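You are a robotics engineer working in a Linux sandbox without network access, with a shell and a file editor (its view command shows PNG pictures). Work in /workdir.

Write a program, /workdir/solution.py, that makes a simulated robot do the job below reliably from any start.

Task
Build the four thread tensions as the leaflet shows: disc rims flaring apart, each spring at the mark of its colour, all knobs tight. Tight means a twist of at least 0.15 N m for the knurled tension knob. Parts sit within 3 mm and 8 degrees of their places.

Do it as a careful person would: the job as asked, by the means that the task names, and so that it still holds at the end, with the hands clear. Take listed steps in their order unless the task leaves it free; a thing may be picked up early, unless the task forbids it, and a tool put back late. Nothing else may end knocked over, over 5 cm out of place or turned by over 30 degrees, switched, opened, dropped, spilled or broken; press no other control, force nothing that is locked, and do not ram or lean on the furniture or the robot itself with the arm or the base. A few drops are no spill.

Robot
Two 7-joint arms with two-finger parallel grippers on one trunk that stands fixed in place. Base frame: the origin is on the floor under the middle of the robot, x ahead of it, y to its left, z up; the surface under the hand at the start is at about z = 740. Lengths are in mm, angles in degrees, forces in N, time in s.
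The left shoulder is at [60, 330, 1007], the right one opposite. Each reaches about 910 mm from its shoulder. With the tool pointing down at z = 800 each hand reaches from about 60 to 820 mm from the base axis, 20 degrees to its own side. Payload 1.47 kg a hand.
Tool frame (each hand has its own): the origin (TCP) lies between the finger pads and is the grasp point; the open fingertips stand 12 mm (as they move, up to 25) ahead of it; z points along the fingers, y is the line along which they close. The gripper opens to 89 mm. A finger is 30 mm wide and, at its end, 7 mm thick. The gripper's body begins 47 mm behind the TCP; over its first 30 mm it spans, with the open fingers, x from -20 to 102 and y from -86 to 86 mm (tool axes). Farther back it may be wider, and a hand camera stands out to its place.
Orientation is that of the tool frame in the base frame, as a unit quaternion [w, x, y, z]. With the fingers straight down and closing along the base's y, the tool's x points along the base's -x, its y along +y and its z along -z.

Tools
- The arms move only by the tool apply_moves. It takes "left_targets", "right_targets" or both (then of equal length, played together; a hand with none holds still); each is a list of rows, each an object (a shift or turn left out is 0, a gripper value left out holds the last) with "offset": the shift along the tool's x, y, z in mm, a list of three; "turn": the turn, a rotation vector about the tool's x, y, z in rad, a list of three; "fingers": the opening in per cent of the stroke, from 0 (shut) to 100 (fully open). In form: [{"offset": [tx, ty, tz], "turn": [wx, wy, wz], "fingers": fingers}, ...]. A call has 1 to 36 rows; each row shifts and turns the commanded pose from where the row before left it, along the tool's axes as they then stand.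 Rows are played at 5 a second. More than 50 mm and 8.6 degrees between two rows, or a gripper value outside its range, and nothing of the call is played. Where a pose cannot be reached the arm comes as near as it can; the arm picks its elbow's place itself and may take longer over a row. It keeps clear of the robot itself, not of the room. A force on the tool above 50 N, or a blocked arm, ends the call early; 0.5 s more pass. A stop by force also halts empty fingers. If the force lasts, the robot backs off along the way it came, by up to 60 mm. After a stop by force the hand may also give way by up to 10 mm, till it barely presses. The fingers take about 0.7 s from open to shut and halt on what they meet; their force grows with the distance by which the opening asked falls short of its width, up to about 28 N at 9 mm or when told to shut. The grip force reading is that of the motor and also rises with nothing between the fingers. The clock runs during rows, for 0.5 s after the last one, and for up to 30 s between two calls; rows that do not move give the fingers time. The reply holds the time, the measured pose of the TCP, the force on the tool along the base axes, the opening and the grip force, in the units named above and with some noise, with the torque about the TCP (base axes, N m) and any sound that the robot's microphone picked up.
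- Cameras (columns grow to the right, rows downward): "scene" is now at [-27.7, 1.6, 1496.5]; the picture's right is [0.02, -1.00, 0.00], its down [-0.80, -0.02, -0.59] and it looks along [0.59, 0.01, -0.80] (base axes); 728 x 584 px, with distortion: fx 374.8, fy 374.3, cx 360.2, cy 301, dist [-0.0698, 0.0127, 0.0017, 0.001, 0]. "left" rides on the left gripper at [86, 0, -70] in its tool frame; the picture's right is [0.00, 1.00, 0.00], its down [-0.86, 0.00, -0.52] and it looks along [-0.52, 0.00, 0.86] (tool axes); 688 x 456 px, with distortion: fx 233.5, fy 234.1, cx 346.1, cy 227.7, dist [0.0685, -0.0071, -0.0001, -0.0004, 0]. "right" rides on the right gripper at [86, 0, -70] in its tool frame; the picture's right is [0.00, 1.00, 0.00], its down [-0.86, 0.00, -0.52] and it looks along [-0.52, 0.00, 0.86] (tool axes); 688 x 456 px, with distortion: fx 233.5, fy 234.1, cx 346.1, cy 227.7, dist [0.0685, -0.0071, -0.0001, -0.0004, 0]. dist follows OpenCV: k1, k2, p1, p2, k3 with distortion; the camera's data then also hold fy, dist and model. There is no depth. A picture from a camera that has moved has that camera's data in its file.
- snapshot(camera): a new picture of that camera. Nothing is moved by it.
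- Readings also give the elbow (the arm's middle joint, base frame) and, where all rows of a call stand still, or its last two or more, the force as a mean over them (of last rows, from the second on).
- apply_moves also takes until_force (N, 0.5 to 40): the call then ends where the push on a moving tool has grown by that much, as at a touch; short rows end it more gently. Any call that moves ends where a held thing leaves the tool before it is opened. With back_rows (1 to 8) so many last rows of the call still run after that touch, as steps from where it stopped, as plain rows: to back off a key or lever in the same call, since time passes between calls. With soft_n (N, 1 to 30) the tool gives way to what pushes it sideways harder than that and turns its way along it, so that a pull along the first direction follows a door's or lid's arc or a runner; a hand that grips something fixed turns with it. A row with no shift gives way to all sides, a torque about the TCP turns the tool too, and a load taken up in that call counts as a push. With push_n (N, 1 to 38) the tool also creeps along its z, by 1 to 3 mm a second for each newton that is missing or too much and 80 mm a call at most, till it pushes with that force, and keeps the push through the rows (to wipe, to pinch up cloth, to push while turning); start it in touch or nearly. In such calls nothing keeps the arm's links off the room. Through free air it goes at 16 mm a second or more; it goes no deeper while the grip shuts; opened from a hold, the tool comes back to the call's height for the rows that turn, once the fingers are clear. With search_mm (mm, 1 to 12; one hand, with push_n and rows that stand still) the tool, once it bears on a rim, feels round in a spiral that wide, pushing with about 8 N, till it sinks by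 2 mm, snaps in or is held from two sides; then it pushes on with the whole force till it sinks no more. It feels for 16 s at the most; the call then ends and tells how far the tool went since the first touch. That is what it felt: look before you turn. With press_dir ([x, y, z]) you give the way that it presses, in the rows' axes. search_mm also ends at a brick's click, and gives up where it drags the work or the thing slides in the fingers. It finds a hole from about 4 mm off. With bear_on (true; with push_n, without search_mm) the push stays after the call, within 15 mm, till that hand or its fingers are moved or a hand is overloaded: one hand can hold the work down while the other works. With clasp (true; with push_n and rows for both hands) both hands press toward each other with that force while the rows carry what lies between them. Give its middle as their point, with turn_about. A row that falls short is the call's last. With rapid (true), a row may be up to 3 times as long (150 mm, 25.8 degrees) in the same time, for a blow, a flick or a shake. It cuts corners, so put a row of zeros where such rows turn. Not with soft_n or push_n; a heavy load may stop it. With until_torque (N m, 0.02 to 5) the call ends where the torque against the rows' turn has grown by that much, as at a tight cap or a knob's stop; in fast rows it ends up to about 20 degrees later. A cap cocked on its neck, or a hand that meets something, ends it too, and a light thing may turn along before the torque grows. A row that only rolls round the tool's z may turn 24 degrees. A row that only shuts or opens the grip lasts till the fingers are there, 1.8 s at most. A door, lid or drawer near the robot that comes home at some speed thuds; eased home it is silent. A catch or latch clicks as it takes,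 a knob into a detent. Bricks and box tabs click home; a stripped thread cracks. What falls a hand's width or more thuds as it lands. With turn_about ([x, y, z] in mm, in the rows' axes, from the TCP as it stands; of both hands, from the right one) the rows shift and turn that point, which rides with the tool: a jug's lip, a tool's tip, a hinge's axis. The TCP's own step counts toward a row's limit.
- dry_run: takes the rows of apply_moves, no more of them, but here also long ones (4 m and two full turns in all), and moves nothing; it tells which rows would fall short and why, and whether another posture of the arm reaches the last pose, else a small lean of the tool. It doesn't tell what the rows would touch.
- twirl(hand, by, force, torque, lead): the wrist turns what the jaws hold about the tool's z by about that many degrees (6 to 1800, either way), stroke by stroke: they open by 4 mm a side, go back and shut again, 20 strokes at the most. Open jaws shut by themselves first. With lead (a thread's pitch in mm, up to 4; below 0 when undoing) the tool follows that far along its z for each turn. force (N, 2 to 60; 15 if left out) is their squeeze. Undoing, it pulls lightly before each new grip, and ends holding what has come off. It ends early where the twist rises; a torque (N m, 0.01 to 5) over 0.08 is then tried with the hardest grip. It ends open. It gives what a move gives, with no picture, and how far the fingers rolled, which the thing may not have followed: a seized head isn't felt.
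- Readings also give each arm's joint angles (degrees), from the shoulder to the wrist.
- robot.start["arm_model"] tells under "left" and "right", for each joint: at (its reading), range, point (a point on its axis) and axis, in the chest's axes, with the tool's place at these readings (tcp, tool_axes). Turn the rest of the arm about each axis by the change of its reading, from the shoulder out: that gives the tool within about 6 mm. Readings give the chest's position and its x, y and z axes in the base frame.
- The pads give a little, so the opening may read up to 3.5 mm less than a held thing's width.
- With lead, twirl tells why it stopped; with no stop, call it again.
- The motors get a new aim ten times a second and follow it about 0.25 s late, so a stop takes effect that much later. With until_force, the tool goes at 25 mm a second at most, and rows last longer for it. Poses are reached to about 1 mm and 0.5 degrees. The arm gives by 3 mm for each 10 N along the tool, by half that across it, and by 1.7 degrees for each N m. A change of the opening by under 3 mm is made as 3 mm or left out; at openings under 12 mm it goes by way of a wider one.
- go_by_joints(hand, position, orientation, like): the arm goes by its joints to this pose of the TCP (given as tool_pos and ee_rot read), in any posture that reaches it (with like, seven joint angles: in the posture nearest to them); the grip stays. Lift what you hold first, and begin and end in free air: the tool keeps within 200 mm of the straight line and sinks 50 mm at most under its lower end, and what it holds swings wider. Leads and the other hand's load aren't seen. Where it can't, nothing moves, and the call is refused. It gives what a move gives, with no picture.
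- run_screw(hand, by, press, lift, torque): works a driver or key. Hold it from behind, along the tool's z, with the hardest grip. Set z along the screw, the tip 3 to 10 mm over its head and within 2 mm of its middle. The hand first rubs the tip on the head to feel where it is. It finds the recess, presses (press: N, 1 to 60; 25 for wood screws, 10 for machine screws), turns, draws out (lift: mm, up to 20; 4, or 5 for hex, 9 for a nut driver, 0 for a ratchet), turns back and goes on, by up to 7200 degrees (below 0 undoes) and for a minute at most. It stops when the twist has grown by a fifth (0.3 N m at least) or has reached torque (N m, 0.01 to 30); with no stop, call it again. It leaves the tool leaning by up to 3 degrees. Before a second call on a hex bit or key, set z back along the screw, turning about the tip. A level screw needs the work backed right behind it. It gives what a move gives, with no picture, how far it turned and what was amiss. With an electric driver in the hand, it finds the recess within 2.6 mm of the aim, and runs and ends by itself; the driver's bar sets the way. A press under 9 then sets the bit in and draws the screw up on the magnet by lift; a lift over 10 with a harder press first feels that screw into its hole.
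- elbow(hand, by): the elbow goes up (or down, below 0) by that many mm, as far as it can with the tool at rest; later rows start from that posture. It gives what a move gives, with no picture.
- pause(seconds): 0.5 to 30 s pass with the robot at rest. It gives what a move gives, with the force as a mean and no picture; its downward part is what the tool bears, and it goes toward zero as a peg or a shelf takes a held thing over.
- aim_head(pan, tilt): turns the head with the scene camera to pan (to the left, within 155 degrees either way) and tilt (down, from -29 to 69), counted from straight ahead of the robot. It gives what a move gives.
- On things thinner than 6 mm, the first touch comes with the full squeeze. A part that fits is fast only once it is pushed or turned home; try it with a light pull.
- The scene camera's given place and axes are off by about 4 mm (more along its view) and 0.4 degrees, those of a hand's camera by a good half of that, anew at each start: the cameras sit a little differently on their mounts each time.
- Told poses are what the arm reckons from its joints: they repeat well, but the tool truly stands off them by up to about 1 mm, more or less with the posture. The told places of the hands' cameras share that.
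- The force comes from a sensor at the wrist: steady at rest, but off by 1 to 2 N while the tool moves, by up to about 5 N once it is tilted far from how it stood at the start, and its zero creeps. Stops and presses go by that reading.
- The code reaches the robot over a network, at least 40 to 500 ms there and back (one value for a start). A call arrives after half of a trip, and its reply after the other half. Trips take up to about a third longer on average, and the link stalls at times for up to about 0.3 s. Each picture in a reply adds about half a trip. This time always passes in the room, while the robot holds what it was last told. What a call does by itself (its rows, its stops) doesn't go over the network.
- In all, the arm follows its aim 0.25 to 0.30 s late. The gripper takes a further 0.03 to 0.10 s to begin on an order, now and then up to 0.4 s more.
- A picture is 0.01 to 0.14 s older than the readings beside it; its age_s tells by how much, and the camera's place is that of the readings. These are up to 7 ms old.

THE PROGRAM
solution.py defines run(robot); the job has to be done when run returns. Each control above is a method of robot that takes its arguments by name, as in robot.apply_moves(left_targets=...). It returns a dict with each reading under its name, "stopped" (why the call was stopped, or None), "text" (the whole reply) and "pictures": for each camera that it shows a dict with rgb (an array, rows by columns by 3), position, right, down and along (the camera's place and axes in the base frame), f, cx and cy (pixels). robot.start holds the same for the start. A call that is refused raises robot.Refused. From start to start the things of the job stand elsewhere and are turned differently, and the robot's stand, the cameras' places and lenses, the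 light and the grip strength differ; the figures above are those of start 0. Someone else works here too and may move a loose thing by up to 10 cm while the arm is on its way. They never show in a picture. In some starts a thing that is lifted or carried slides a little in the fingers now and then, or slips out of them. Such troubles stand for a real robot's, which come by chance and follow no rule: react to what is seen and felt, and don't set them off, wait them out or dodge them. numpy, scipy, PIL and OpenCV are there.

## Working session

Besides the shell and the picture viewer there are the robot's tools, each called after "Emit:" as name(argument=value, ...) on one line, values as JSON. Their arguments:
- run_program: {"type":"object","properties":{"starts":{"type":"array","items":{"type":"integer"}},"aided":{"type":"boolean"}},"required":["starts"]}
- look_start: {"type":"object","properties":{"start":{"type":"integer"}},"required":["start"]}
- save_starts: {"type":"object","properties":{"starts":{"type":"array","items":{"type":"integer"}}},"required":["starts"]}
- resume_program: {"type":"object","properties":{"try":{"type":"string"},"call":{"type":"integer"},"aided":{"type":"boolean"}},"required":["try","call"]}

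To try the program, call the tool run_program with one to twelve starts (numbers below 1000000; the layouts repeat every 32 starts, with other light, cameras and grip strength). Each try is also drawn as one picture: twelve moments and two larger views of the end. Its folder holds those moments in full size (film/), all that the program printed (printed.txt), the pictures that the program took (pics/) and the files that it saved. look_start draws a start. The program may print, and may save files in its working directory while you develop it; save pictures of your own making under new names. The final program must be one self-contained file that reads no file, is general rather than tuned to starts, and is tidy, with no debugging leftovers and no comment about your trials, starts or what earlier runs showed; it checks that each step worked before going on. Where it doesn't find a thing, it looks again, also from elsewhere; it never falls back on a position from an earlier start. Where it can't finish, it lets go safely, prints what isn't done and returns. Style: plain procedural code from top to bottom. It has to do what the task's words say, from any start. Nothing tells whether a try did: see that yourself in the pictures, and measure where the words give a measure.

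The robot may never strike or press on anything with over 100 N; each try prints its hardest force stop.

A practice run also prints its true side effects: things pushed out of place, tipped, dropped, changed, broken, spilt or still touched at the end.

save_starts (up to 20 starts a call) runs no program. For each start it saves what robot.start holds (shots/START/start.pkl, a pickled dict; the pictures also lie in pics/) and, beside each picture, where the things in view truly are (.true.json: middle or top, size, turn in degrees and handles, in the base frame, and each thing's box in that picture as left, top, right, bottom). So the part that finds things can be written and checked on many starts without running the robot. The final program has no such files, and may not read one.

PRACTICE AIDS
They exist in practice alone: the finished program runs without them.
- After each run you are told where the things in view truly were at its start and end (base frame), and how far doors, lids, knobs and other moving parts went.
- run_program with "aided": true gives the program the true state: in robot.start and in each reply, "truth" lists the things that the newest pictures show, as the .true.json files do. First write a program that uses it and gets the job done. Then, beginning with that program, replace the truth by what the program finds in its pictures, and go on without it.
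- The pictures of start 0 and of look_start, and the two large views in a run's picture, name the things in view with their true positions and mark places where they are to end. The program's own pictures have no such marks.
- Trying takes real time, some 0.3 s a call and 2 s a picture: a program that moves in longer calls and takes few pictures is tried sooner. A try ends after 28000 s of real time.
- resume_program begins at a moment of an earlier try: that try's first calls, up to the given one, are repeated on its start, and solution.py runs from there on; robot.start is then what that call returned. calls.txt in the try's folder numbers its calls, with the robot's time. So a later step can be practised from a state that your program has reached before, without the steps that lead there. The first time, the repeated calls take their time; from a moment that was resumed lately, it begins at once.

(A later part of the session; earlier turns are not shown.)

```bash
cd /workdir; cat src/6_work.py
```

```text
# ---------------------------------------------------------------- planning a grip

def opening(width):
    """How wide the fingers open for a part of this width."""
    return width + (10 if width > 30 else 13)


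def planned_hold(kind, tilt):
    """Where an upright part's place is to be in the tool frame when it is gripped at this tilt."""
    axes = tool_axes(0, tilt)
    tip = fingertip(SIZE[layer_of(kind)][0])
    if kind in DISCS:
        return np.array([0, 0, tip - 11]) - 2 * axes[2]
    through = np.array([-0.24 * tilt * (kind != 'knob'), 0, tip])
    lowest = np.array([-15.0 * np.sign(tilt), 0, tip])
    spare = {'bush': 2.0, 'spring': 3.0, 'knob': 6.0}[layer_of(kind)]
    return through - axes[2] * (spare + axes[2] @ (through - lowest))


def priced_maps(heights):
    """Height maps with several margins, each with the cost of touching it."""
    maps = [(widened(heights, margin), price) for margin, price in ((2, 25), (4, 6), (8, 2), (14, 1), (0, 100))]
    return maps + [(widened(state['clutter'], margin), price) for margin, price in ((2, 8), (10, 2))]


def best_yaw(hand, place, hold, tilt, body, maps, give, turns=TURNS, wish=None):
    """The cost, the tool's axes and the rise above the place that suit best for working there.

    The tool may stay up to give higher. Its heading is one of the turns from straight out, and near the wish.
    """
    best = (np.inf, None, 0.0)
    for turn in turns:
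        yaw = outward(hand, place) + turn
        axes = tool_axes(yaw, tilt)
        position = place - axes @ hold
        near, far = sorted(stretch(hand, np.r_[position[:2], z], axes) for z in (position[2], TRAVEL + 10))
        if near < 200 or far > WRIST_REACH or abs(turn) > 120:
            continue
        points = position + body @ axes.T
        lift = np.clip(1 - clearance(maps[1][0], points), 0, give)
        cost = (turn / 60) ** 2 + ((turn if wish is None else yaw - wish) / 60) ** 2
        cost += (max(far - 590, 0) + max(310 - near, 0)) / 25 + lift / 10
        cost += sum(price for heights, price in maps if clearance(heights, points) + lift < 0.5)
        cost += 4 * sum(apart(place, where) < 20 and np.trace(axes.T @ how) > 2.97 for where, how in state['tried'])
        if cost < best[0]:
            best = (cost, axes, lift)
    return best


def best_put(hand, index, hold, tilt, body, maps):
    """The cost, the tool's axes and the height of the drop for putting a part so held on this stud."""
    seat = next_seat(index)
    return best_yaw(hand, seat, hold, tilt, body, maps, max(STUD_TOP - 14 - seat[2], 0), wish=0)


def plan_direct(part, index):
    """The best hand, tilt and headings to take an upright part and put it on this stud."""
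    kind = part['kind']
    width, height = SIZE[layer_of(kind)]
    body = gripper_points(opening(width))
    from_maps, to_maps = priced_maps(skyline(but_part=part)), priced_maps(skyline(part, index))
    spare = 0 if kind in DISCS else height / 2 - 2 - 4 * (kind == 'knob')
    plans = []
    for hand, tilt in itertools.product(HANDS, (0,) if kind == 'knob' else (0, 12, 24, 34, 44)):
        hold = planned_hold(kind, tilt)
        take_cost, take_axes, higher = best_yaw(hand, part['place'], hold, tilt, body, from_maps, spare)
        hold = hold - higher * tool_axes(0, tilt)[2]
        put_cost, put_axes, lift = best_put(hand, index, hold, tilt, body, to_maps)
        plans.append({'cost': take_cost + put_cost + (kind != 'knob') * ((tilt - 24) / 12) ** 2, 'hand': hand,
                      'width': width, 'hold': hold, 'take': take_axes, 'put': put_axes, 'lift': lift})
    return min(plans, key=lambda plan: plan['cost'])


def upright_tilt(axis):
    """The tilt of the tool at which a part stands upright that has this axis in the tool frame."""
    return np.degrees(np.arctan2(axis[0], -axis[2]))


def best_setting(kind, hold, axis):
    """The cost and the tilt for setting a part so held down on the bench, as nearly upright as can be."""
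    points = hold + hull(kind, axis)
    options = []
    for tilt in range(-24, 65, 8):
        up = tool_axes(0, tilt)[2]
        lean = lean_of([0, 0, up @ axis if kind in (*DISCS, 'knob') else abs(up @ axis)])
        drop = max((points @ up).min() + 15 * abs(up[0]) - 25 * up[2], 0)
        cost = lean / 6 + 10 * (lean > RIGHTS_ITSELF[layer_of(kind)]) + 10 * (lean > 113) + drop / 2 + abs(tilt) / 100
        options.append((cost, tilt))
    return min(options)


def passing_cost(hand, axis, index):
    """The cost of getting a disc so held the right way up into a hand that reaches its stud."""
    tilt = upright_tilt(axis)
    slant = (tilt + 90) % 180 - 90
    passes = 0 if PUT_TILTS[0] < tilt < PUT_TILTS[1] else 1 if abs(tilt) > 90 else 2
    hand = other_hand(hand) if passes == 1 else hand
    over = np.r_[next_seat(index)[:2], TRAVEL + 10]
    too_far = stretch(hand, over, tool_axes(outward(hand, over), 0 if passes else tilt)) > WRIST_REACH - 5
    return 5 * passes + (slant / 20) ** 2 + 20 * too_far


def plan_rescue(part, index):
    """The best grip on a part that lies anyhow, or that no hand can bring straight to its stud."""
    kind, axis = part['kind'], part['axis']
    middle = middle_of(kind, part['place'], axis)
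    maps = priced_maps(skyline(but_part=part))
    ways = [(None, 0)] if abs(axis[2]) == 1 else [(0, 0), (180, 0)]
    ways += [(90, 1), (270, 1)] if abs(axis[2]) < 0.3 and kind not in DISCS else []
    plans = [{'cost': np.inf}]
    for hand, (across, by_ends) in itertools.product(HANDS, ways):
        width = SIZE[layer_of(kind)][by_ends]
        body, tip = gripper_points(opening(width)), fingertip(width)
        turns = TURNS if across is None else [(heading(axis) + across - outward(hand, middle) + 180) % 360 - 180]
        for tilt, ahead in itertools.product(range(-24, 49, 12), range(-12, 13, 4)):
            cost, axes, lift = best_yaw(hand, middle, [ahead, 0, tip - 10], tilt, body, maps, 10, turns)
            if axes is None:
                continue
            hold = [ahead, 0, tip - 10] + (part['place'] - middle - lift * UP) @ axes
            line = hold + np.linspace(*BODY[layer_of(kind)][1:], 11)[:, None] * (axis @ axes)
            within_pad = np.percentile(np.minimum(tip - line[:, 2], 15 - np.abs(line[:, 0])), 70)
            cost += (line[5, 0] / 6) ** 2 + max(4 - within_pad, 0) ** 2 / 2
            if kind in DISCS:
                cost += passing_cost(hand, axis @ axes, index)
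            else:
                cost += best_setting(kind, hold, axis @ axes)[0]
            plans.append({'cost': 25 + cost, 'hand': hand, 'width': width, 'hold': hold, 'take': axes, 'put': None})
    return min(plans, key=lambda plan: plan['cost'])


def plan_part(part, index):
    """How to take this part for this stud, or None. A plan that has no 'put' only gets hold of it."""
    plan = plan_direct(part, index) if part['axis'][2] == 1 else {'cost': np.inf}
    if plan['cost'] > 60:
        plan = plan_rescue(part, index)
    return dict(plan, kind=part['kind'], index=index) if plan['cost'] < 125 else None


def choose(kind, index):
    """The part of this kind to take next, with its plan: a stray one, else the surest and easiest."""
    options = [(part, plan_part(part, index)) for part in state['parts'] if part['kind'] == kind]
    return min([(part, plan) for part, plan in options if plan], default=None,
               key=lambda option: option[1]['cost'] + 40 * max(0.7 - option[0]['score'], 0) - 100 * option[0]['stray'])


# ---------------------------------------------------------------- taking a part

def is_genuine(pic, kind, place):
    """Whether the top of what stands there is a bush's closed dark ring, or a spring's with its dark hole."""
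    def on_top(image, radius):
        return sample(image, project(pic, rings(place + SIZE[layer_of(kind)][1] * UP, UP, radius))).mean()

    if kind in HUES:
        return on_top(likeness(pic, kind), 6.3) > 0.5 and on_top(pic['value'], 2) < 0.65 * on_top(pic['value'], 6.3)
    return kind != 'bush' or on_top(likeness(pic, kind), 7.5) > 0.88


def standing_at(pic, kind, places):
    """The exact place of the first of these places at which such a part truly stands upright, or None."""
    for place in places:
        place = fit_edges(pic, kind, place, UP, np.eye(3)[:2])[0]
        if agreement([pic], kind, place, UP) > STANDS[layer_of(kind)] and is_genuine(pic, kind, place):
            return place
    return None


def close_look(hand, part):
    """Looks for the part round about where it was and notes its place. Tells whether it is there."""
    pic, kind = look(hand), part['kind']
    others = [other['place'] for other in state['parts'] if other is not part and other['kind'] == kind]
    place = standing_at(pic, kind, [best_place(pic, kind, part['place'], 9)[0]])
    if place is None:
        place = standing_at(pic, kind, [place for place, _ in sightings(pic, kind, around(part['place'], 115))
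                                        if not panel_area(place) and all(apart(place, other) > 15 for other in others)])
    if place is not None:
        part.update(place=place, score=1.0)
    return place is not None


def forget(part):
    state['parts'] = [other for other in state['parts'] if other is not part]


def approach(part, plan):
    """Brings the hand over the part and makes sure of its place. Gives the plan to go on with, or None."""
    for _ in range(4):
        hand, axes, expected, sure = plan['hand'], plan['take'], part['place'], part['score'] > 0.7
        above = expected - axes @ plan['hold'] + (55 if sure else 95) * UP
        if not travel(hand, above, axes, gap=opening(plan['width'])):
            break
        if part['stray']:
            return plan
        if not close_look(hand, part):
            forget(part)
            state['refuted'].append(part)
            return None
        if sure and apart(part['place'], expected) < 6:
            return plan
        plan = plan_part(part, plan['index'])
        if not plan:
            return None
    state['tried'].append((part['place'], plan['take']))
    return None


def take(part, plan):
    """Picks the part up and notes in the plan how it sits in the fingers.

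    The thin rim of a disc that lies on something is caught only with the fingertips pressed lightly on that.
    """
    hand, axes = plan['hand'], plan['take']
    grip = part['place'] - axes @ plan['hold']
    forget(part)
    state['tried'].append((part['place'], axes))
    if (glide(hand, (grip + 36 * UP, axes), step=15, until_force=6)
            and glide(hand, (grip + 6 * UP, axes), step=15, until_force=5)):
        if plan['put'] is not None or plan['kind'] not in DISCS:
            glide(hand, (grip, axes), step=2, until_force=4)
        elif not lower(hand, grip[2] - 5, 2, step=0.4):
            glide(hand, (tool_pose(hand)[0] - 1.5 * UP, axes), step=1)
    position, axes = tool_pose(hand)
    if position[2] > grip[2] + 4 or not shut_on(hand, plan['width']):
        raise Lost
    plan.update(hold=(part['place'] - position) @ axes, axis=part['axis'] @ axes, gap=reading(hand, 'finger_gap'))
    state['held'] = plan
    if not glide(hand, (position + 14 * UP, axes), step=4, until_force=12):
        raise Lost
    rise(hand)


def let_go(plan):
    """Opens the fingers and draws the hand up clear of the studs."""
    state['held'] = None
    if reading(plan['hand'], 'finger_gap') < plan['width'] + 4:
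        set_fingers(plan['hand'], opening(plan['width']))
    rise(plan['hand'], STUD_TOP + 42, step=15)


def measure_hold(pic, plan):
    """Notes from the picture how the part now sits in the fingers. A turn is believed only if it is plain."""
    kind = plan['kind']
    position, axes = tool_pose(plan['hand'])
    place, axis, pivot = position + axes @ plan['hold'], axes @ plan['axis'], axes[:, 1]
    middle = axis * SIZE[layer_of(kind)][1] / 2
    ways = np.array([np.cross(UP, pivot), pivot])
    shifts = np.array(list(itertools.product(np.arange(-10, 10.1, 0.5), (-1, -0.5, 0, 0.5, 1))))
    shape = 'cap' if kind == 'knob' else 'all'
    fits = []
    for turn in (0,) if kind == 'knob' else range(-20, 21, 4):
        along = turned(pivot * turn) @ axis
        places = place + middle - turned(pivot * turn) @ middle + shifts @ ways
        scores = edginess(pic, kind, places, along, shape) - 0.005 * np.abs(shifts).sum(1)
        if kind not in DISCS:
            scores += 0.3 * contrast(pic, kind, places, along)
        found = fit_edges(pic, kind, places[np.argmax(scores)], along, ways, shape)
        fits.append((found[2] - 0.04 * (turn != 0) - 0.002 * abs(turn), found))
    place, axis, strength = max(fits, key=lambda fit: fit[0])[1]
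    if strength > 0.25:
        plan['hold'], plan['axis'] = (place - position) @ axes, axis @ axes


# ---------------------------------------------------------------- righting a part

def set_down(plan):
    """Lowers the held part onto a free spot of the bench, as nearly upright as the hand can turn it."""
    hand, heights = plan['hand'], skyline()
    tilt = best_setting(plan['kind'], plan['hold'], plan['axis'])[1]
    up = tool_axes(0, tilt)[2]
    foot = middle_of(plan['kind'], plan['hold'], plan['axis'])
    foot = foot + up * np.min((plan['hold'] + hull(plan['kind'], plan['axis']) - foot) @ up)
    room = ndimage.distance_transform_edt(np.maximum(heights, state['clutter']) == TABLE) * CELL
    spots = grid((340, 500, -140, 180), TABLE, 20).reshape(-1, 3)
    spots = sorted(spots, key=lambda spot: apart(spot, [400, 20, 0]) / 5 - min(room[cells(spot)], 70))[:10]
    body, maps = gripper_points(opening(plan['width'])), priced_maps(heights)
    options = [(*best_yaw(hand, spot, foot, tilt, body, maps, 25), spot) for spot in spots]
    cost, axes, lift, spot = min(options, key=lambda option: option[0])
    if cost > 100 or not travel(hand, spot - axes @ foot + (lift + 15) * UP, axes):
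        raise Trouble('there is no free spot to set a part down')
    glide(hand, (spot - axes @ foot + (lift + 5) * UP, axes), step=3, until_force=3)
    lower(hand, (spot - axes @ foot)[2] + lift - 6, 2)


def hand_over(plan):
    """Passes the held disc to the other hand, which then holds it by its other side."""
    giver, taker = plan['hand'], other_hand(plan['hand'])
    meeting = np.array([530.0, 30.0 * SIDE[taker], 980.0])
    slant = (upright_tilt(plan['axis']) + 90) % 180 - 90
    giving = tool_axes(-SIDE[giver] * (90 - slant), 90, 90 * SIDE[giver])
    taking = tool_axes(-SIDE[taker] * 90, 90)
    grip = np.array([0, 0, fingertip(plan['width']) - 8])
    state['working'] = set(HANDS)
    try:
        if not (cross_over(giver, meeting - giving @ (plan['hold'] + 2 * plan['axis']), giving)
                and cross_over(taker, meeting - taking @ (grip + [0, 0, 90]), taking, gap=plan['width'] + 20)):
            return
        position, giving = tool_pose(giver)
        middle, axis = position + giving @ (plan['hold'] + 2 * plan['axis']), giving @ plan['axis']
        glide(taker, (middle - taking @ (grip + [0, 0, 30]), taking), step=15, until_force=5)
        for shift in (0, 1.5, -1.5, 3, -3):
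            if not glide(taker, (middle + shift * UP - taking @ grip, taking), step=4, until_force=5):
                return
            if shut_on(taker, plan['width']) and reading(taker, 'finger_gap') < plan['gap'] + 1.2:
                position, taking = tool_pose(taker)
                axis = np.round(axis @ taking)
                plan.update(hand=taker, hold=(middle - position) @ taking * [1, 0, 1] - 2 * axis, axis=axis,
                            gap=reading(taker, 'finger_gap'))
                set_fingers(giver, plan['width'] + 20)
                return
            set_fingers(taker, plan['width'] + 20)
    finally:
        position, axes = tool_pose(other_hand(plan['hand']))
        glide(other_hand(plan['hand']), (position - 100 * axes[:, 2], axes), step=15)


def right_disc(plan):
    """Passes the disc from hand to hand until it is the right way up, and plans how to put it on its stud."""
    kind, index = plan['kind'], plan['index']
    body, maps = gripper_points(opening(plan['width'])), priced_maps(skyline(but_stud=index))
    for passes in range(4):
        if passes:
            hand_over(plan)
        hand, slant = plan['hand'], (upright_tilt(plan['axis']) + 90) % 180 - 90
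        travel(hand, np.array([500.0, 0.0, TRAVEL]), tool_axes(0, np.clip(slant, -24, 48)))
        pic = look(hand)
        measure_hold(pic, plan)
        position, axes = tool_pose(hand)
        place, axis = position + axes @ plan['hold'], axes @ plan['axis']
        if (groove_depth(pic, place, axis) > 0.055) != ((pic['eye'] - place) @ axis * HOLLOW_SIDE[kind] > 0):
            plan.update(hold=plan['hold'] + 4 * plan['axis'], axis=-plan['axis'])
        tilt = upright_tilt(plan['axis'])
        cost, put, lift = best_put(hand, index, plan['hold'], tilt, body, maps)
        if PUT_TILTS[0] - 6 < tilt < PUT_TILTS[1] + 6 and cost < 60:
            plan.update(put=put, lift=lift)
            return


# ---------------------------------------------------------------- putting a part on its stud

def upright_axes(plan):
    """The planned axes for putting, turned so that the part as it is held stands upright."""
    axis = plan['put'] @ plan['axis']
    lean = np.degrees(np.arcsin(np.cross(axis, UP) @ plan['put'][:, 1]))
    return plan['put'] if plan['kind'] == 'knob' or abs(lean) < 3 else turned(plan['put'][:, 1] * lean) @ plan['put']


def feel_for_stud(plan, touch, axes):
    """Lowers the part from just over its stud until it bears. Gives how far that is past the stud's top."""
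    hand = plan['hand']
    glide(hand, (touch + 22 * UP, axes), step=25)
    if glide(hand, (touch + 10 * UP, axes), step=6, until_force=3):
        glide(hand, (touch + 4 * UP, axes), step=3, until_force=3)
    if apart(tool_pose(hand)[0], touch) > 2:
        return 0.0
    lower(hand, touch[2] - 13, 2.5)
    if plan['kind'] == 'knob':
        command('apply_moves', **{f'{hand}_targets': [{'offset': [0, 0, 0]}] * 3}, push_n=6, search_mm=3)
    return touch[2] - tool_pose(hand)[0][2]


def thread_on(plan):
    """Brings the held part over its stud and lowers it. Tells whether the stud is in its hole."""
    hand, index = plan['hand'], plan['index']
    stud = stud_top(state['panel'][hand], index)
    for shift in STUD_SHIFTS:
        axes = upright_axes(plan)
        ahead, aside = np.cross(UP, axes[:, 1]), axes[:, 1]
        travel(hand, stud - 75 * ahead + 22 * UP - axes @ plan['hold'], axes)
        pic = look(hand)
        measure_hold(pic, plan)
        panel = refit_panel(pic, state['panel'][hand], state['colours'])
        stud = stud if panel is None else stud_top(panel, index)
        axes = upright_axes(plan)
        touch = stud + shift[0] * ahead + shift[1] * aside - axes @ plan['hold']
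        depth = feel_for_stud(plan, touch, axes)
        if depth > 11 or (plan['kind'] == 'knob' and (depth > 2.3 or stopped_by('sank'))):
            return True
        if depth < -1.5:
            plan['hold'] = plan['hold'] + (depth + 1) * axes[2]
        rise(hand, touch[2] + 22)
    return False


def slide_down(plan):
    """Lowers the part along its stud as far as the fingers have room."""
    position, axes = tool_pose(plan['hand'])
    drop = (position + axes @ plan['hold'])[2] - next_seat(plan['index'])[2] - max(plan['lift'], 1.5)
    glide(plan['hand'], (position - drop * UP, axes), step=4, settle=0, until_force=4)


def screw_down(plan):
    """Runs the knob down its stud and notes whether the twist for tight was reached twice running."""
    hand = plan['hand']
    position, axes = tool_pose(hand)
    middle = np.r_[(position + axes @ plan['hold'])[:2], next_seat(plan['index'])[2] + 29]
    state['held'], stops = None, 0
    for _ in range(9):
        command('twirl', hand=hand, by=1440, force=15, torque=TIGHT, lead=THREAD_LEAD)
        stops = stops + 1 if stopped_by('torque asked for') else 0
        if stops == 2:
            break
        glide(hand, (middle + 4 * UP, plan['put']), (middle, plan['put']))
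    glide(hand, (middle + 45 * UP, tool_pose(hand)[1]), (middle + 55 * UP, plan['put']), step=15)
    plan['tight'] = stops == 2


def is_seated(plan):
    """Whether a picture shows the part at its level on the stud, where else the layer under it would show."""
    kind, seat, pic = plan['kind'], next_seat(plan['index'], plan['hand']), look(plan['hand'])
    if kind == 'knob':
        return is_screwed_home(pic, plan)
    radii, height, share = SEATED[layer_of(kind)]
    facing = heading(pic['eye'] - seat)
    points = [[seat + radius * level(facing + angle) + height * UP for radius in radii] for angle in range(-60, 61, 15)]
    return sample(likeness(pic, kind), project(pic, np.array(points))).max(1).mean() > share


def is_screwed_home(pic, plan):
    """Whether the knob is tight and shows at its level. One that sticks on the thread is not to be pulled off."""
    panel = refit_panel(pic, state['panel'][plan['hand']], state['colours'])
    stud = stud_top(state['panel'][plan['hand']] if panel is None else panel, plan['index'])
    places = stud + np.arange(-20, 5, 0.25)[:, None] * UP
    scores = contrast(pic, 'knob', places) + edginess(pic, 'knob', places, shape='cap')
    height = places[np.argmax(scores), 2] - stud[2] + STUD_TOP
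    if not (plan['tight'] or (scores.max() > 0.8 and height < STUD_TOP - 6)):
        return False
    if not (plan['tight'] and scores.max() > 0.8 and -5 < height - next_seat(plan['index'])[2] < 2.5):
        raise Trouble(f'the knob on the {state["colours"][plan["index"]]} stud is not tight at its level')
    return True


# ---------------------------------------------------------------- the job

def find_part(kind, index):
    """A part of this kind with its plan. If none is known, the head looks again, and then the hands do."""
    option = choose(kind, index)
    if not option:
        survey()
        option = choose(kind, index)
    if not option:
        sweep(kind)
        option = choose(kind, index)
    if not option:
        raise Trouble(f'no {layer_of(kind)} for the {state["colours"][index]} stud is to be found within reach')
    return option


def bring(part, plan):
    """Takes the part to its stud if that can be done, and else to a free spot. Tells whether it went on the stud."""
    threaded = False
    try:
        take(part, plan)
        if plan['put'] is None and plan['kind'] in DISCS:
            right_disc(plan)
        threaded = plan['put'] is not None and thread_on(plan)
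        if not threaded:
            set_down(plan)
        elif plan['kind'] == 'knob':
            screw_down(plan)
        else:
            slide_down(plan)
    except Lost:
        print(f'The {layer_of(plan["kind"])} part is not in the fingers; looking for it.')
    let_go(plan)
    return threaded


def turns_up_in_place(plan):
    """Looks round the hand for a part that has not been seen on its stud. Tells whether it is there after all."""
    stray = look_for(plan['kind'], tool_pose(plan['hand'])[0])
    if not stray or plan['kind'] == 'knob' or stray['axis'][2] < 1:
        return False
    in_place = np.linalg.norm(stray['place'] - next_seat(plan['index'])) < 3
    if in_place:
        forget(stray)
    return in_place


def add_layer(index):
    """Puts the next part on this stud."""
    layer = LAYERS[state['built'][index]]
    kind = state['colours'][index] if layer == 'spring' else layer
    state['tried'] = []
    for _ in range(20):
        part, plan = find_part(kind, index)
        plan = approach(part, plan)
        if plan and ((bring(part, plan) and is_seated(plan)) or turns_up_in_place(plan)):
            state['built'][index] += 1
            return
    raise Trouble(f'no {layer} could be put on the {state["colours"][index]} stud')


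def clear_away():
    """Sets down whatever is still held, and takes the hands away from the work."""
    plan = state['held']
    if plan:
        with contextlib.suppress(Lost, Trouble, state['robot'].Refused):
            set_down(plan)
        let_go(plan)
    for hand in list(state['working']):
        park(hand)


def run(robot):
    """Builds the first tension whole and then the other three layer by layer, as the leaflet shows."""
    state.clear()
    state.update(robot=robot, reply=robot.start, working=set(), held=None, built=[0] * 4,
                 parts=[], refuted=[], tried=[], pins=[], rack=False,
                 mount={camera: np.zeros(6) for camera in (*HANDS, 'scene')})
    try:
        for hand in reversed(HANDS):
            park(hand)
        find_panel()
        for hand in HANDS:
            calibrate(hand)
        survey()
        for index in [0] * len(LAYERS) + [1, 2, 3] * len(LAYERS):
            add_layer(index)
        print('All four tensions are built.')
    except (Trouble, robot.Refused) as trouble:
        print(f'Not finished: {trouble}.')
        for index, built in enumerate(state['built']):
            if built < len(LAYERS):
                print(f'Stud {index + 1} from the left still lacks: {", ".join(LAYERS[built:])}.')
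    with contextlib.suppress(robot.Refused):
        clear_away()
```

```bash
cd /workdir; cat src/1_head.py src/2_pics.py
```

```text
"""Builds the four thread tensions: bush, steel disc, brass disc, spring and knob on each stud.

Lengths are in mm and places in the base frame. A part's place is the middle of its underside.
"""
import contextlib
import itertools

import cv2
import numpy as np
from scipy import ndimage
from scipy.optimize import least_squares, minimize
from scipy.signal import fftconvolve
from scipy.spatial.transform import Rotation

# The bench, the rack and the panel. PLATE and PANEL give front, back and half width from the row of marks.
TABLE = 740.0
RACK_TOP = TABLE + 10
RACK_SEAT = TABLE + 36
PLATE_TOP = TABLE + 6
PANEL_TOP = TABLE + 18
STUD_TOP = PANEL_TOP + 60
STUD_PITCH = 62.0
STUD_BEHIND_MARK = 30.0
PLATE = (-16.0, 76.0, 144.0)
PANEL = (-8.0, 58.0, 124.0)
MARK_SIZE = (12.0, 32.0)
HUES = {'yellow': 44.0, 'green': 130.0, 'red': 2.0, 'blue': 223.0}

# The regions that are searched and mapped (x from, x to, y from, y to), and the map's cell.
BENCH = (230.0, 980.0, -500.0, 520.0)
ROOM = (100.0, 1120.0, -660.0, 680.0)
CELL = 2.0

# The parts. SIZE gives width and height; BODY, BORE and the knob's BOSS give radius, lower end and upper end.
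LAYERS = ('bush', 'steel', 'brass', 'spring', 'knob')
DISCS = ('steel', 'brass')
SIZE = {'bush': (20.0, 16.0), 'steel': (34.0, 4.0), 'brass': (34.0, 4.0),
        'spring': (15.0, 24.0), 'knob': (27.4, 20.0)}
BODY = {'bush': (10.0, 0.3, 15.7), 'steel': (17.0, 0.0, 1.3), 'brass': (17.0, 2.7, 4.0),
        'spring': (7.5, 0.8, 23.2), 'knob': (13.5, 6.0, 19.5)}
BORE = {'bush': (4.75, 0.5, 15.5), 'steel': (4.8, 0.2, 3.8), 'brass': (4.8, 0.2, 3.8), 'spring': (5.4, 1.0, 23.0)}
BOSS = (9.0, 0.0, 6.0)
CAP_RADIUS = 10.5
THREAD_LEAD = 1.25
TIGHT = 0.22

# The side to which each disc is hollow when it is built in, and the radii of the two lines on that side.
HOLLOW_SIDE = {'steel': -1, 'brass': 1}
GROOVES = (9.75, 14.4)

# The lean in degrees from which a part that is set down still falls upright.
RIGHTS_ITSELF = {'bush': 40, 'steel': 60, 'brass': 60, 'spring': 18, 'knob': 28}

# How well a picture has to agree with a part that is expected, and with one that is searched for.
STANDS = {'bush': 0.8, 'steel': 0.5, 'brass': 0.7, 'spring': 0.9, 'knob': 0.9}
SURE = {'bush': 1.1, 'steel': 0.53, 'brass': 0.8, 'spring': 1.0, 'knob': 0.85}

# Where a part shows on its stud (radii and height), and how much of that has to look like it.
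SEATED = {'bush': ([8], 16, 0.55), 'steel': ([8.5], 3, 0.55), 'brass': (np.arange(12, 17.1, 0.5), 3.5, 0.25),
          'spring': ([6, 7], 16, 0.5)}

# The robot.
HANDS = ('left', 'right')
SIDE = {'left': 1.0, 'right': -1.0}
STROKE = 88.8
SQUEEZE = 9.0
WRIST_BACK = 247.0
WRIST_REACH = 628.0

# The height of the hand on its way, and the x within which it keeps clear of the leaflets.
TRAVEL = TABLE + 150
FRONT = 620.0

# The headings and tilts of the hand that are considered, and the shifts with which a stud is felt for.
TURNS = range(-105, 106, 15)
PUT_TILTS = (-10, 44)
STUD_SHIFTS = ((0, 0), (0, 0), (1.2, 0), (-1.2, 0), (0, 1.2), (0, -1.2), (2.4, 0), (-2.4, 0),
               (1.5, 1.5), (1.5, -1.5), (-1.5, 1.5), (-1.5, -1.5), (3.6, 0), (-3.6, 0))

UP = np.array([0.0, 0.0, 1.0])

# The robot, its last reply and all that has been learnt about the bench in this run.
state = {}


class Trouble(Exception):
    """Something that keeps the job from being finished."""


class Lost(Exception):
    """The part is not in the fingers, or no longer."""


def other_hand(hand):
    return HANDS[1 - HANDS.index(hand)]


def layer_of(kind):
    """Springs go by their colours, all other parts by the name of their layer."""
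    return 'spring' if kind in HUES else kind


def level(angle):
    """The level unit vector at this heading in degrees."""
    return np.array([np.cos(np.radians(angle)), np.sin(np.radians(angle)), 0.0])


def heading(vector):
    return np.degrees(np.arctan2(vector[1], vector[0]))


def unit(vectors):
    return vectors / np.maximum(np.linalg.norm(vectors, axis=-1, keepdims=True), 1e-9)


def apart(a, b):
    """The distance of two places as seen from above."""
    return np.linalg.norm((np.asarray(a) - b)[..., :2], axis=-1)


def lean_of(axis):
    """The angle between an axis and straight up."""
    return np.degrees(np.arccos(np.clip(axis[2], -1, 1)))


def square_to(axis):
    """Two unit vectors that stand square to the axis and to each other."""
    first = unit(np.cross(axis, np.eye(3)[np.argmin(np.abs(axis))]))
    return np.array([first, np.cross(axis, first)])


def rings(middle, axis, radii):
    """Rings of points round an axis, as an array of radii by angles."""
    angles = np.radians(np.arange(0, 360, 15))
    return middle + np.multiply.outer(radii, np.stack([np.cos(angles), np.sin(angles)], 1) @ square_to(axis))


def hull(kind, axis):
    """The points on which a part can rest, from its place."""
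    (radius, low, high), height = BODY[layer_of(kind)], SIZE[layer_of(kind)][1]
    ends = [(radius, low), (radius, high), (min(radius, 10), 0), (min(radius, 10), height)]
    return np.concatenate([rings(along * axis, axis, size) for size, along in ends])


def middle_of(kind, place, axis):
    """The middle of the part's widest stretch, by which it is gripped."""
    return place + np.mean(BODY[layer_of(kind)][1:]) * axis


def turned(degrees):
    """The matrix of a rotation vector given in degrees."""
    return Rotation.from_rotvec(np.radians(degrees)).as_matrix()


# ---------------------------------------------------------------- pictures

def remounted(pic, mount):
    """The picture with its camera shifted and turned in the camera's own axes."""
    return dict(pic, eye=pic['told_eye'] + mount[:3] @ pic['told_axes'],
                axes=turned(mount[3:]) @ pic['told_axes'])


def project(pic, points):
    """The pixels (column, row) at which these points show."""
    seen = (points - pic['eye']) @ pic['axes'].T
    depth = np.maximum(seen[..., 2], 1.0)
    x, y = np.clip(seen[..., 0] / depth, -2, 2), np.clip(seen[..., 1] / depth, -2, 2)
    k1, k2, p1, p2, k3 = pic['dist']
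    r2 = x * x + y * y
    gain = 1 + r2 * (k1 + r2 * (k2 + r2 * k3))
    return np.stack([pic['cx'] + pic['f'] * (x * gain + 2 * p1 * x * y + p2 * (r2 + 2 * x * x)),
                     pic['cy'] + pic['fy'] * (y * gain + 2 * p2 * x * y + p1 * (r2 + 2 * y * y))], -1)


def sample(image, pixels):
    """The image's values at these pixels, zero outside it."""
    if image.ndim == 3:
        return np.stack([sample(image[..., k], pixels) for k in range(image.shape[2])], -1)
    return ndimage.map_coordinates(image, [pixels[..., 1:], pixels[..., :1]], order=1)[..., 0]


def pixel_size(pic, point):
    return np.linalg.norm(point - pic['eye']) / pic['f']


def grid(region, z, step):
    """Points on a level grid over the region (x from, x to, y from, y to)."""
    x, y = np.meshgrid(np.arange(region[0], region[1], step),
                       np.arange(region[2], region[3], step), indexing='ij')
    return np.stack([x, y, np.full_like(x, z)], -1)


def around(place, reach):
    return place[0] - reach, place[0] + reach + 0.01, place[1] - reach, place[1] + reach + 0.01


def is_within(points, region):
    return np.all((points[..., :2] > region[::2]) & (points[..., :2] < region[1::2]), -1)


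def prepared(raw, mount, fingers=None):
    """A picture ready for measuring: colours scaled by the bench's grey, the fingers masked out.

    fingers is the TCP's place, the tool's axes and the opening, for a hand's camera.
    """
    u, _, v = np.linalg.svd(np.array([raw['right'], raw['down'], raw['along']], float))
    pic = {key: raw[key] for key in ('f', 'fy', 'cx', 'cy', 'dist')}
    pic = remounted(dict(pic, told_eye=np.array(raw['position'], float), told_axes=u @ v), mount)
    rgb = np.asarray(raw['rgb'], np.float32)
    free = np.ones(rgb.shape[:2], np.uint8)
    if fingers:
        pic['tcp'], axes, gap = fingers
        for low, high in finger_boxes(gap):
            corners = np.array(list(itertools.product(*zip(low - 1.5, high + 1.5))))
            pixels = project(pic, pic['tcp'] + corners @ axes.T)
            cv2.fillConvexPoly(free, cv2.convexHull(pixels.astype(np.int32)), 0)
    pic['free'] = free.astype(np.float32)
    pixels = project(pic, grid((300, 780, -250, 380), TABLE, 8))
    bench = sample(rgb, pixels)[sample(pic['free'], pixels) > 0.99]
    bench = bench[(np.ptp(bench, axis=1) < 0.25 * bench.max(1)) & (bench.max(1) > 50)]
    if len(bench) > 20:
        bench = bench[bench.sum(1) <= np.percentile(bench.sum(1), 75)]
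    pic['rgb'] = rgb / (np.median(bench, 0) if len(bench) else np.float32(140))
    pic['hue'], pic['sat'], pic['value'] = cv2.split(cv2.cvtColor(pic['rgb'], cv2.COLOR_RGB2HSV))
    pic['likeness'] = {}
    return pic


def ramp(values, zero, one):
    """Goes evenly from 0 to 1 between two values."""
    return np.clip((values - zero) / (one - zero), 0, 1)


def likeness(pic, kind):
    """For each pixel, from 0 to 1, how much it looks like that kind of surface."""
    if kind not in pic['likeness']:
        sat, value = pic['sat'], pic['value']
        if kind == 'bush':
            like = ramp(value, 0.7, 0.4) * ramp(sat * value, 0.2, 0.12)
        elif kind == 'knob':
            like = ramp(value, 0.45, 1.2) * ramp(sat, 0.45, 0.3)
        elif kind == 'steel':
            like = ramp(sat, 0.4, 0.25) * ramp(value, 0.3, 0.5)
        else:
            hue, width = {'brass': (47, 17), 'yellow': (47, 17), 'wood': (24, 13)}.get(kind) or (HUES[kind], 24)
            off = np.abs((pic['hue'] - hue + 180) % 360 - 180)
            width = {'red': 15, 'green': 35}.get(kind, width)
            pale, full = (0.13, 0.35) if kind == 'green' else (0.2, 0.5)
            like = ramp(off, width, width - 5) * ramp(sat, pale, full) * ramp(sat * value, 0.04, 0.1)
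        pic['likeness'][kind] = like * pic['free']
    return pic['likeness'][kind]


def pixel_normals(pic, points, normals, tangents):
    """Unit vectors in the picture that stand square on an edge and point outward."""
    pixels = project(pic, points)
    along = unit(project(pic, points + 0.1 * tangents) - pixels)
    across = along[..., ::-1] * [1, -1]
    sense = np.sum(across * (project(pic, points + 0.1 * normals) - pixels), -1, keepdims=True)
    return across * np.where(sense < 0, -1, 1)


def edges_along(pic, lines):
    """Reads rows of pixels that run from inside a thing out over a plain background.

    Gives for each row where the outermost edge lies (from -1 to 1), whether it is a clear one,
    and the colours inside and outside.
    """
    profile = sample(pic['rgb'], lines)
    inside, outside = profile[:, :3].mean(1), profile[:, -3:].mean(1)
    change = np.linalg.norm(profile - outside[:, None], axis=2)
    half, steps = change.max(1) / 2, lines.shape[1] - 1
    last = np.minimum(steps - np.argmax(change[:, ::-1] >= half[:, None], axis=1), steps - 1)
    before, after = np.take_along_axis(change, np.stack([last, last + 1], 1), 1).T
    offset = 2 * (last + (before - half) / np.maximum(before - after, 1e-6)) / steps - 1
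    clear = (sample(pic['free'], lines).min(1) > 0.99) & (np.abs(offset) < 0.7) & (half > 0.07)
    return offset, clear & (change[:, -1] < 0.3 * half), inside, outside


# ---------------------------------------------------------------- the panel

def on_panel(panel, points):
    """Points given from the middle of the row of marks (behind, left, up), in the base frame."""
    return panel[:3] + np.asarray(points, float) @ turned([0, 0, panel[3]]).T


def mark_place(index):
    return np.array([0.0, (1.5 - index) * STUD_PITCH, 0.0])


def stud_top(panel, index):
    return on_panel(panel, mark_place(index) + [STUD_BEHIND_MARK, 0, STUD_TOP - PANEL_TOP])


def find_marks(pic, region):
    """The row of four colour marks: the panel (x, y, z, turn) and its colours from the left."""
    step = 1.5
    points = grid(region, PANEL_TOP, step)
    pixels = project(pic, points)
    patches = []
    for colour in HUES:
        mask = (sample(likeness(pic, colour), pixels) > 0.5).astype(np.uint8)
        count, labels, stats, _ = cv2.connectedComponentsWithStats(mask)
        patches.append([(points[labels == k].mean(0), colour) for k in range(1, count)
                        if 150 < stats[k, cv2.CC_STAT_AREA] * step ** 2 < 750])
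    best, found = 6.0, None
    for row in itertools.product(*patches):
        row = sorted(row, key=lambda patch: -patch[0][1])
        places = np.array([place for place, _ in row])
        panel = np.append(places.mean(0), heading(places[0] - places[3]) - 90)
        misfit = apart(places, on_panel(panel, [mark_place(k) for k in range(4)])).max()
        if misfit < best:
            best, found = misfit, (panel, [colour for _, colour in row])
    return found


def mark_edges(pic, panel, colours):
    """Where the marks' edges show: points on the panel, their pixels and the edges' normals."""
    points, normals, names = [], [], []
    for index, colour in enumerate(colours):
        for axis, sign in itertools.product((0, 1), (-1, 1)):
            half, other = MARK_SIZE[axis] / 2, MARK_SIZE[1 - axis] / 2
            for along in np.arange(3 - other, other - 2.9, 1.5):
                points.append(mark_place(index) + sign * half * np.eye(3)[axis] + along * np.eye(3)[1 - axis])
                normals.append(sign * np.eye(3)[axis])
                names.append(colour)
    points, normals, names = np.array(points), np.array(normals), np.array(names)
    steps = np.linspace(-3, 3, 31)
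    pixels = project(pic, on_panel(panel, points[:, None] + normals[:, None] * steps[:, None]))
    offset, good, inside, outside = edges_along(pic, pixels)
    good &= (outside.min(1) > 0.8) & (np.ptp(outside, axis=1) < 0.33 * outside.max(1))
    good &= np.linalg.norm(inside - outside, axis=1) > 0.4
    for colour in colours:
        good &= (names != colour) | (sample(likeness(pic, colour), pixels[:, 2]) > 0.4)
    points, normals, offset = points[good], normals[good], 3 * offset[good]
    facing = normals @ turned([0, 0, panel[3]]).T
    seen = on_panel(panel, points + normals * offset[:, None])
    return points, project(pic, seen), pixel_normals(pic, seen, facing, np.cross(UP, facing))


def edge_misses(pic, panel, edges):
    """By how many pixels the marks' edges, with the panel at this place, miss those that were seen."""
    points, pixels, normals = edges
    return np.sum((project(pic, on_panel(panel, points)) - pixels) * normals, -1)


def fit_mount(pairs, panel, colours):
    """The error in a hand camera's mount and the panel's place, from near and far views of the marks.

    The arm's own error depends on its posture, so each pair of views may see the panel a little shifted.
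    """
    views = [(pic, number) for number, pair in enumerate(pairs) for pic in pair]
    start = np.r_[np.zeros(6), panel, np.zeros(3 * len(pairs))]
    spread = np.r_[2, 2, 3, 0.2, 0.2, 0.2, 30, 30, 0.7, 5, np.full(3 * len(pairs), 0.5)]
    marks = [mark_place(k) for k in range(4)]
    rows = [(pic, find_marks(pic, around(panel, 170))) for pic, _ in views]
< truncated lines 357-361 >
...scenes(x):
        return [(remounted(pic, x[:6]), x[6:10] + np.append(x[10:].reshape(-1, 3)[k], 0)) for pic, k in views]

    def rough(x):
        misses = [project(remounted(pic, x[:6]), on_panel(x[6:10], marks)) - pixels for pic, pixels in rows]
        return np.r_[np.ravel(misses), (x - start) / spread]

    def fine(x):
        misses = [edge_misses(*scene, found) for scene, found in zip(scenes(x), edges)]
        return np.r_[np.concatenate(misses), (x - start) / spread / 2]

    x = least_squares(rough, start, loss='soft_l1').x
    for _ in range(3):
        edges = [mark_edges(*scene, colours) for scene in scenes(x)]
        x = least_squares(fine, x, loss='soft_l1', f_scale=0.7).x
    misses = fine(x)[:-len(x)]
    return (x[:6], x[6:10]) if len(misses) > 300 and np.median(np.abs(misses)) < 0.5 else None


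def refit_panel(pic, panel, colours):
    """The panel as this picture shows it, which takes out the arm's own error in this posture."""
    spread = np.array([2.0, 2.0, 1.5, 0.4])
    x = panel
    for _ in range(3):
        edges = mark_edges(pic, x, colours)
        if len(edges[0]) < 30:
            return None
        x = least_squares(lambda x: np.r_[edge_misses(pic, x, edges), (x - panel) / spread],
                          x, loss='soft_l1', f_scale=0.5).x
    return x


# ---------------------------------------------------------------- loose parts

def edge_model(kind, place, eye, axis, shape):
    """A part's edges as seen from the eye: points from its place, outward normals and tangents.

    shape is 'cap' for a knob's pale cap, 'outline' for the outline alone, 'all' for the edges within it too.
    """
    radius, low, high = (CAP_RADIUS, 20.0, 20.0) if shape == 'cap' else BODY[layer_of(kind)]
    above = (eye - place) @ axis
    toward = eye - place - above * axis + 1e-6
    angles = np.radians(np.arange(-177.5, 180, 5))
    radial = np.cos(angles)[:, None] * unit(toward) + np.sin(angles)[:, None] * np.cross(axis, unit(toward))
    flank = np.arccos(min(1.0, radius / np.linalg.norm(toward)))
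    near = np.abs(angles) < flank
    edges = []

    def add(size, height, which, normals):
        edges.append((size * radial[which] + height * axis, normals[which], np.cross(axis, radial[which])))

    ends = [(high, 1, above > high), (low, -1, above < low)]
    for height, sign, facing in ends:
        add(radius, height, near ^ facing, radial if facing else np.tile(sign * axis, (len(radial), 1)))
    count = int(0.35 * (high - low) * flank * np.linalg.norm(toward) / np.linalg.norm(eye - place))
    for side in radial[[np.argmin(np.abs(angles - flank)), np.argmin(np.abs(angles + flank))]]:
        heights = np.linspace(low, high, count + 2)[1:-1, None]
        edges.append((radius * side + heights * axis, np.tile(side, (count, 1)), np.tile(axis, (count, 1))))
    for height, sign, facing in ends if shape == 'all' else ():
        every_other = np.arange(len(radial)) % 2 == 0
        if facing and kind == 'knob' and sign > 0:
            add(CAP_RADIUS, 20.0, np.ones_like(near), radial)
        elif facing and kind != 'knob':
            bore, *mouths = BORE[layer_of(kind)]
            back, front = mouths[::sign]
            sight = eye - place - back * axis - bore * radial
            through = bore * radial + (front - back) * (sight / (sight @ axis)[:, None] - axis)
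            add(bore, front, every_other, radial)
            add(bore, back, every_other & (np.linalg.norm(through, axis=1) < bore - 0.6) & (kind not in DISCS), radial)
            add(GROOVES[1], 2 + sign, every_other & (HOLLOW_SIDE.get(kind) == sign), radial)
            add(radius, height, near & (kind == 'bush'), radial)
    return [np.concatenate(column) for column in zip(*edges)]


def edge_pixels(pic, kind, places, axis, shape):
    """For each place, the pixels of the part's edges; and the outward normals of those edges."""
    middle = places.reshape(-1, 3).mean(0)
    points, normals, tangents = edge_model(kind, middle, pic['eye'], axis, shape)
    return project(pic, places[..., None, :] + points), pixel_normals(pic, middle + points, normals, tangents)


def contrast(pic, kind, places, axis=UP):
    """For each place, how much more the inside of the part's outline looks like it than the outside."""
    pixels, across = edge_pixels(pic, kind, places, axis, 'cap' if kind == 'knob' else 'outline')
    size = pixel_size(pic, places.reshape(-1, 3).mean(0))
    pixels, across = pixels[..., ::2, :], across[::2]
    inner, outer = (max(1.5 / size, 1), 1.6 / size) if kind == 'knob' else (max(1.1 / size, 1), max(1.4 / size, 1.2))
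    like = likeness(pic, kind)
    return np.mean(sample(like, pixels - inner * across) - sample(like, pixels + outer * across), -1)


def edginess(pic, kind, places, axis=UP, shape='outline'):
    """For each place, from about 0 to 1, how much of the part's edges the picture shows."""
    pixels, across = edge_pixels(pic, kind, places, axis, shape)
    outside, inside = (sample(pic['rgb'], pixels + way * across) for way in (0.8, -0.8))
    step = np.linalg.norm(outside - inside, axis=-1)
    return 0.2 + np.sum((step / (step + 0.4) - 0.2) * sample(pic['free'], pixels), -1) / 90


def best_place(pic, kind, near, reach):
    """The best place for such a part within reach of a guess, and its contrast there."""
    for reach, step in ((reach, 1.5), (1.5, 0.5)):
        places = grid(around(near, reach), near[2], step).reshape(-1, 3)
        scores = contrast(pic, kind, places)
        near = places[np.argmax(scores)]
    return near, scores.max()


def sightings(pic, kind, region):
    """Places in the region where a part of this kind seems to stand, each with its contrast."""
    width, height = SIZE[layer_of(kind)]
    foot = RACK_SEAT if kind in DISCS else TABLE
    step = 2.0
    points = grid(region, foot + (height if kind == 'knob' else height / 2), step)
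    pixels = project(pic, points)
    like = sample(likeness(pic, kind), pixels)
    if kind == 'knob':
        dark = ndimage.gaussian_filter(sample(likeness(pic, 'bush'), pixels), 10 / step)
        like = ramp(like, 0.6, 1) * ramp(dark, 0.05, 0.15)
    if kind == 'steel':
        like = like * ramp(ndimage.gaussian_filter(sample(likeness(pic, 'wood'), pixels), 16 / step), 0.1, 0.25)
    blob = ndimage.gaussian_filter(like, 0.25 * width / step) - ndimage.gaussian_filter(like, 0.8 * width / step)
    peaks = (blob == ndimage.maximum_filter(blob, int(width / step))) & (blob > 0.15)
    found = []
    for point in points[peaks]:
        place, score = best_place(pic, kind, np.r_[point[:2], foot], 7.5)
        if score > 0.33:
            found.append((place, score))
    found.sort(key=lambda sighting: -sighting[1])
    return [(place, score) for k, (place, score) in enumerate(found)
            if all(apart(place, other) > width for other, _ in found[:k])]


def refined(merit, kind, place, axis, shifts, pivots=()):
    """Moves a part along the shifts and turns it about the pivots to the most merit. Gives place, axis and merit."""
    half = SIZE[layer_of(kind)][1] / 2
    shifts, pivots = np.reshape(shifts, (-1, 3)), np.reshape(pivots, (-1, 3))

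    def posed(x):
        along = turned(6 * x[len(shifts):] @ pivots) @ axis
        return place + x[:len(shifts)] @ shifts + half * (axis - along), along

    count = len(shifts) + len(pivots)
    first = np.vstack([np.zeros(count), 0.6 * np.eye(count)]) - 0.15
    found = minimize(lambda x: 0.002 * x @ x - merit(*posed(x)), first[0], method='Nelder-Mead',
                     options={'initial_simplex': first, 'xatol': 0.03, 'fatol': 1e-3})
    return (*posed(found.x), -found.fun)


def fit_edges(pic, kind, place, axis, shifts, shape='all'):
    """Moves a part along the shifts to where the picture shows most of its edges."""
    return refined(lambda *pose: edginess(pic, kind, *pose, shape), kind, place, axis, shifts)


# ---------------------------------------------------------------- parts that lie anyhow

def ring_kernel(low, high, step, wave=0):
    """Weights on a ring between two radii; with a wave they are complex and wind round it that often."""
    x, y = np.meshgrid(*[np.arange(-14, 15) * step] * 2, indexing='ij')
    ring = (np.hypot(x, y) >= low) & (np.hypot(x, y) <= high)
    return ring * np.exp(1j * wave * np.arctan2(y, x)) / ring.sum()


def presence(pic, kind, points, step):
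    """For each point of a level grid, how much its surroundings look like such a part.

    Discs are known by their rim and hole, all else as a patch of its colour.
    """
    pixels = project(pic, points)
    like = sample(likeness(pic, 'bush' if kind == 'knob' else kind), pixels)
    if kind not in DISCS:
        like = cv2.morphologyEx(like, cv2.MORPH_CLOSE, np.ones((15, 15) if kind == 'knob' else (3, 3), np.uint8))
        size = min(SIZE[layer_of(kind)]) / step
        return ndimage.gaussian_filter(like, 0.25 * size) - ndimage.gaussian_filter(like, 0.8 * size)
    down, across = np.gradient(sample(pic['rgb'], pixels), axis=(0, 1))
    edges = np.sum((down - 1j * across) ** 2, -1) * sample(pic['free'], pixels)
    edges /= np.abs(edges) + 0.1 * np.sqrt(np.abs(edges)) + 1e-9
    rim, hole = (np.clip(fftconvolve(edges, ring_kernel(*radii, step, 2), 'same').real, 0, 1)
                 for radii in ((14.5, 17.5), (3.6, 5.8)))
    return np.sqrt(rim * hole) * fftconvolve(like, ring_kernel(7, 14, step), 'same').real


def suspects(pics, kind, near, reach):
    """Points within reach, at any height, round which the pictures show something like this part; best first."""
    step = 1.5
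    points = np.array([grid(around(near, reach + 45), TABLE + z, step) for z in (4, 10, 16, 22, 30, 39, 52, 68, 86)])
    seen = np.array([sample(pic['free'], project(pic, points)) for pic in pics])
    scores = np.array([[presence(pic, kind, layer, step) for layer in points] for pic in pics])
    scores = np.sum(scores * seen, 0) / np.maximum(seen.sum(0), 1.5)
    peaks = (scores == ndimage.maximum_filter(scores, (17, 13, 13))) & (scores > 0.17) & (apart(points, near) < reach)
    return points[peaks][np.argsort(-scores[peaks])]


def dips(pic, points, step):
    """How much darker the picture is at these points than a step before and after them."""
    before, at, after = (np.log(sample(pic['rgb'], project(pic, points + way * step)).sum(-1) + 0.3)
                         for way in (-1, 0, 1))
    return np.clip(np.minimum(before, after) - at, 0, 0.3)


def groove_depth(pic, place, axis):
    """How plainly a disc shows the dark line that runs round its hollow side only."""
    middle = place + (2 + np.sign((pic['eye'] - place) @ axis)) * axis
    points = rings(middle, axis, GROOVES[0] + np.arange(-1.25, 1.3, 0.25))
    return dips(pic, points, 1.5 * pixel_size(pic, place) * unit(points - middle)).max(0).mean()


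def coil_depth(pic, place, axis):
    """How plainly a spring that is seen from the side shows the gaps between its coils."""
    sight = pic['eye'] - place
    points = place + 7 * unit(sight - (sight @ axis) * axis) + np.arange(4, 20, 0.5).reshape(-1, 8, 1) * axis
    return np.median(dips(pic, points, 2 * axis).max(1))


def knob_cover(pic, places, axis):
    """For each place, how well the dark body and the pale cap of a knob lying there fill what the picture shows."""
    eye = pic['eye'] - places.reshape(-1, 3).mean(0)
    points = 11 * axis + grid((-18, 18.1, -18, 18.1), 0, 1.5)[..., :2].reshape(-1, 2) @ square_to(unit(eye))
    sights = unit(eye - points)
    rays = points[:, None] + sights[:, None] * np.arange(-18, 18.1, 1.0)[:, None]
    along = rays @ axis
    across = np.linalg.norm(rays - along[..., None] * axis, axis=-1)
    solid = np.any([(across < radius) & (along > low) & (along < high)
                    for radius, low, high in (BODY['knob'], BOSS)], (0, 2))
    on_top = points - 20 * axis + sights * ((20 - points @ axis) / (sights @ axis + 1e-9))[:, None]
    cap = (np.linalg.norm(on_top, axis=1) < CAP_RADIUS) & (eye @ axis > 20)
    pixels = project(pic, places[..., None, :] + points[solid | cap])
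    dark, pale, free = (sample(image, pixels) for image in (likeness(pic, 'bush'), likeness(pic, 'knob'), pic['free']))
    return np.sum(np.where(cap[solid | cap], 2 * pale - 1.5 * free, dark - 0.6 * free), -1) / 90


def agreement(pics, kind, places, axis):
    """For each place, how well the pictures agree with such a part lying there along this axis."""
    if kind == 'knob':
        return np.mean([knob_cover(pic, places, axis) + 0.5 * edginess(pic, kind, places, axis) for pic in pics], 0)
    weight = 0.3 if kind == 'steel' else 1.0
    return np.mean([edginess(pic, kind, places, axis, 'all') + weight * contrast(pic, kind, places, axis)
                    for pic in pics], 0)


def fit_pose(pics, kind, middle, leans, floor):
    """The place, axis and score of the part that best explains the pictures.

    It is not to sink into the floor, and it is more likely to stand or lie on it than to lean or to be raised.
    """
    def merit(places, axis):
        raised = clearance(floor, places[..., None, :] + hull(kind, axis))
        aslant = ramp(abs((lean_of(axis) + 45) % 90 - 45), 0, 10) * (1 if kind in DISCS else 2)
        unlikely = np.maximum(-raised - 0.5, 0) + aslant + ramp(raised, 0.5, 4)
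        return agreement(pics, kind, places, axis) - 0.05 * unlikely

    middles = middle + np.array([grid(around((0, 0), 4.5), z, 1.5) for z in (0, -5, -1, 3)])
    fits = []
    for lean in leans:
        guesses = []
        for turn in range(0, 360, 30 if lean % 180 else 360):
            axis = turned(lean * level(turn)) @ UP
            places = middles - middle_of(kind, 0, axis)
            places[0, ..., 2] -= clearance(floor, places[0, ..., None, :] + hull(kind, axis))
            scores = merit(places.reshape(-1, 3), axis)
            guesses.append((scores.max(), places.reshape(-1, 3)[np.argmax(scores)], axis))
        guesses.sort(key=lambda guess: -guess[0])
        fits += [refined(merit, kind, place, axis, np.diag([1, 1, 2]), square_to(axis))
                 for _, place, axis in guesses[:2]]
    return max(fits, key=lambda fit: fit[2])


def fit_part(pics, kind, middle, floor):
    """The part of this kind that the pictures show round this point, whichever way up it lies."""
    leans = np.array([0, 18, 36] if kind in DISCS else [0, 45, 90, 135, 180] if kind == 'knob' else [0, 45, 90])
    if kind in DISCS:
        place, axis, _ = fit_pose(pics, kind, middle, leans, floor)
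        hollow_up = np.mean([groove_depth(pic, place, axis) for pic in pics]) > 0.028
        leans = leans if hollow_up == (HOLLOW_SIDE[kind] > 0) else 180 - leans
    place, axis, score = fit_pose(pics, kind, middle, leans, floor)
    if kind in HUES and lean_of(axis) > 30:
        score *= ramp(np.mean([coil_depth(pic, place, axis) for pic in pics]), 0.02, 0.06)
    return {'kind': kind, 'place': place, 'axis': axis, 'score': score, 'stray': True}
```

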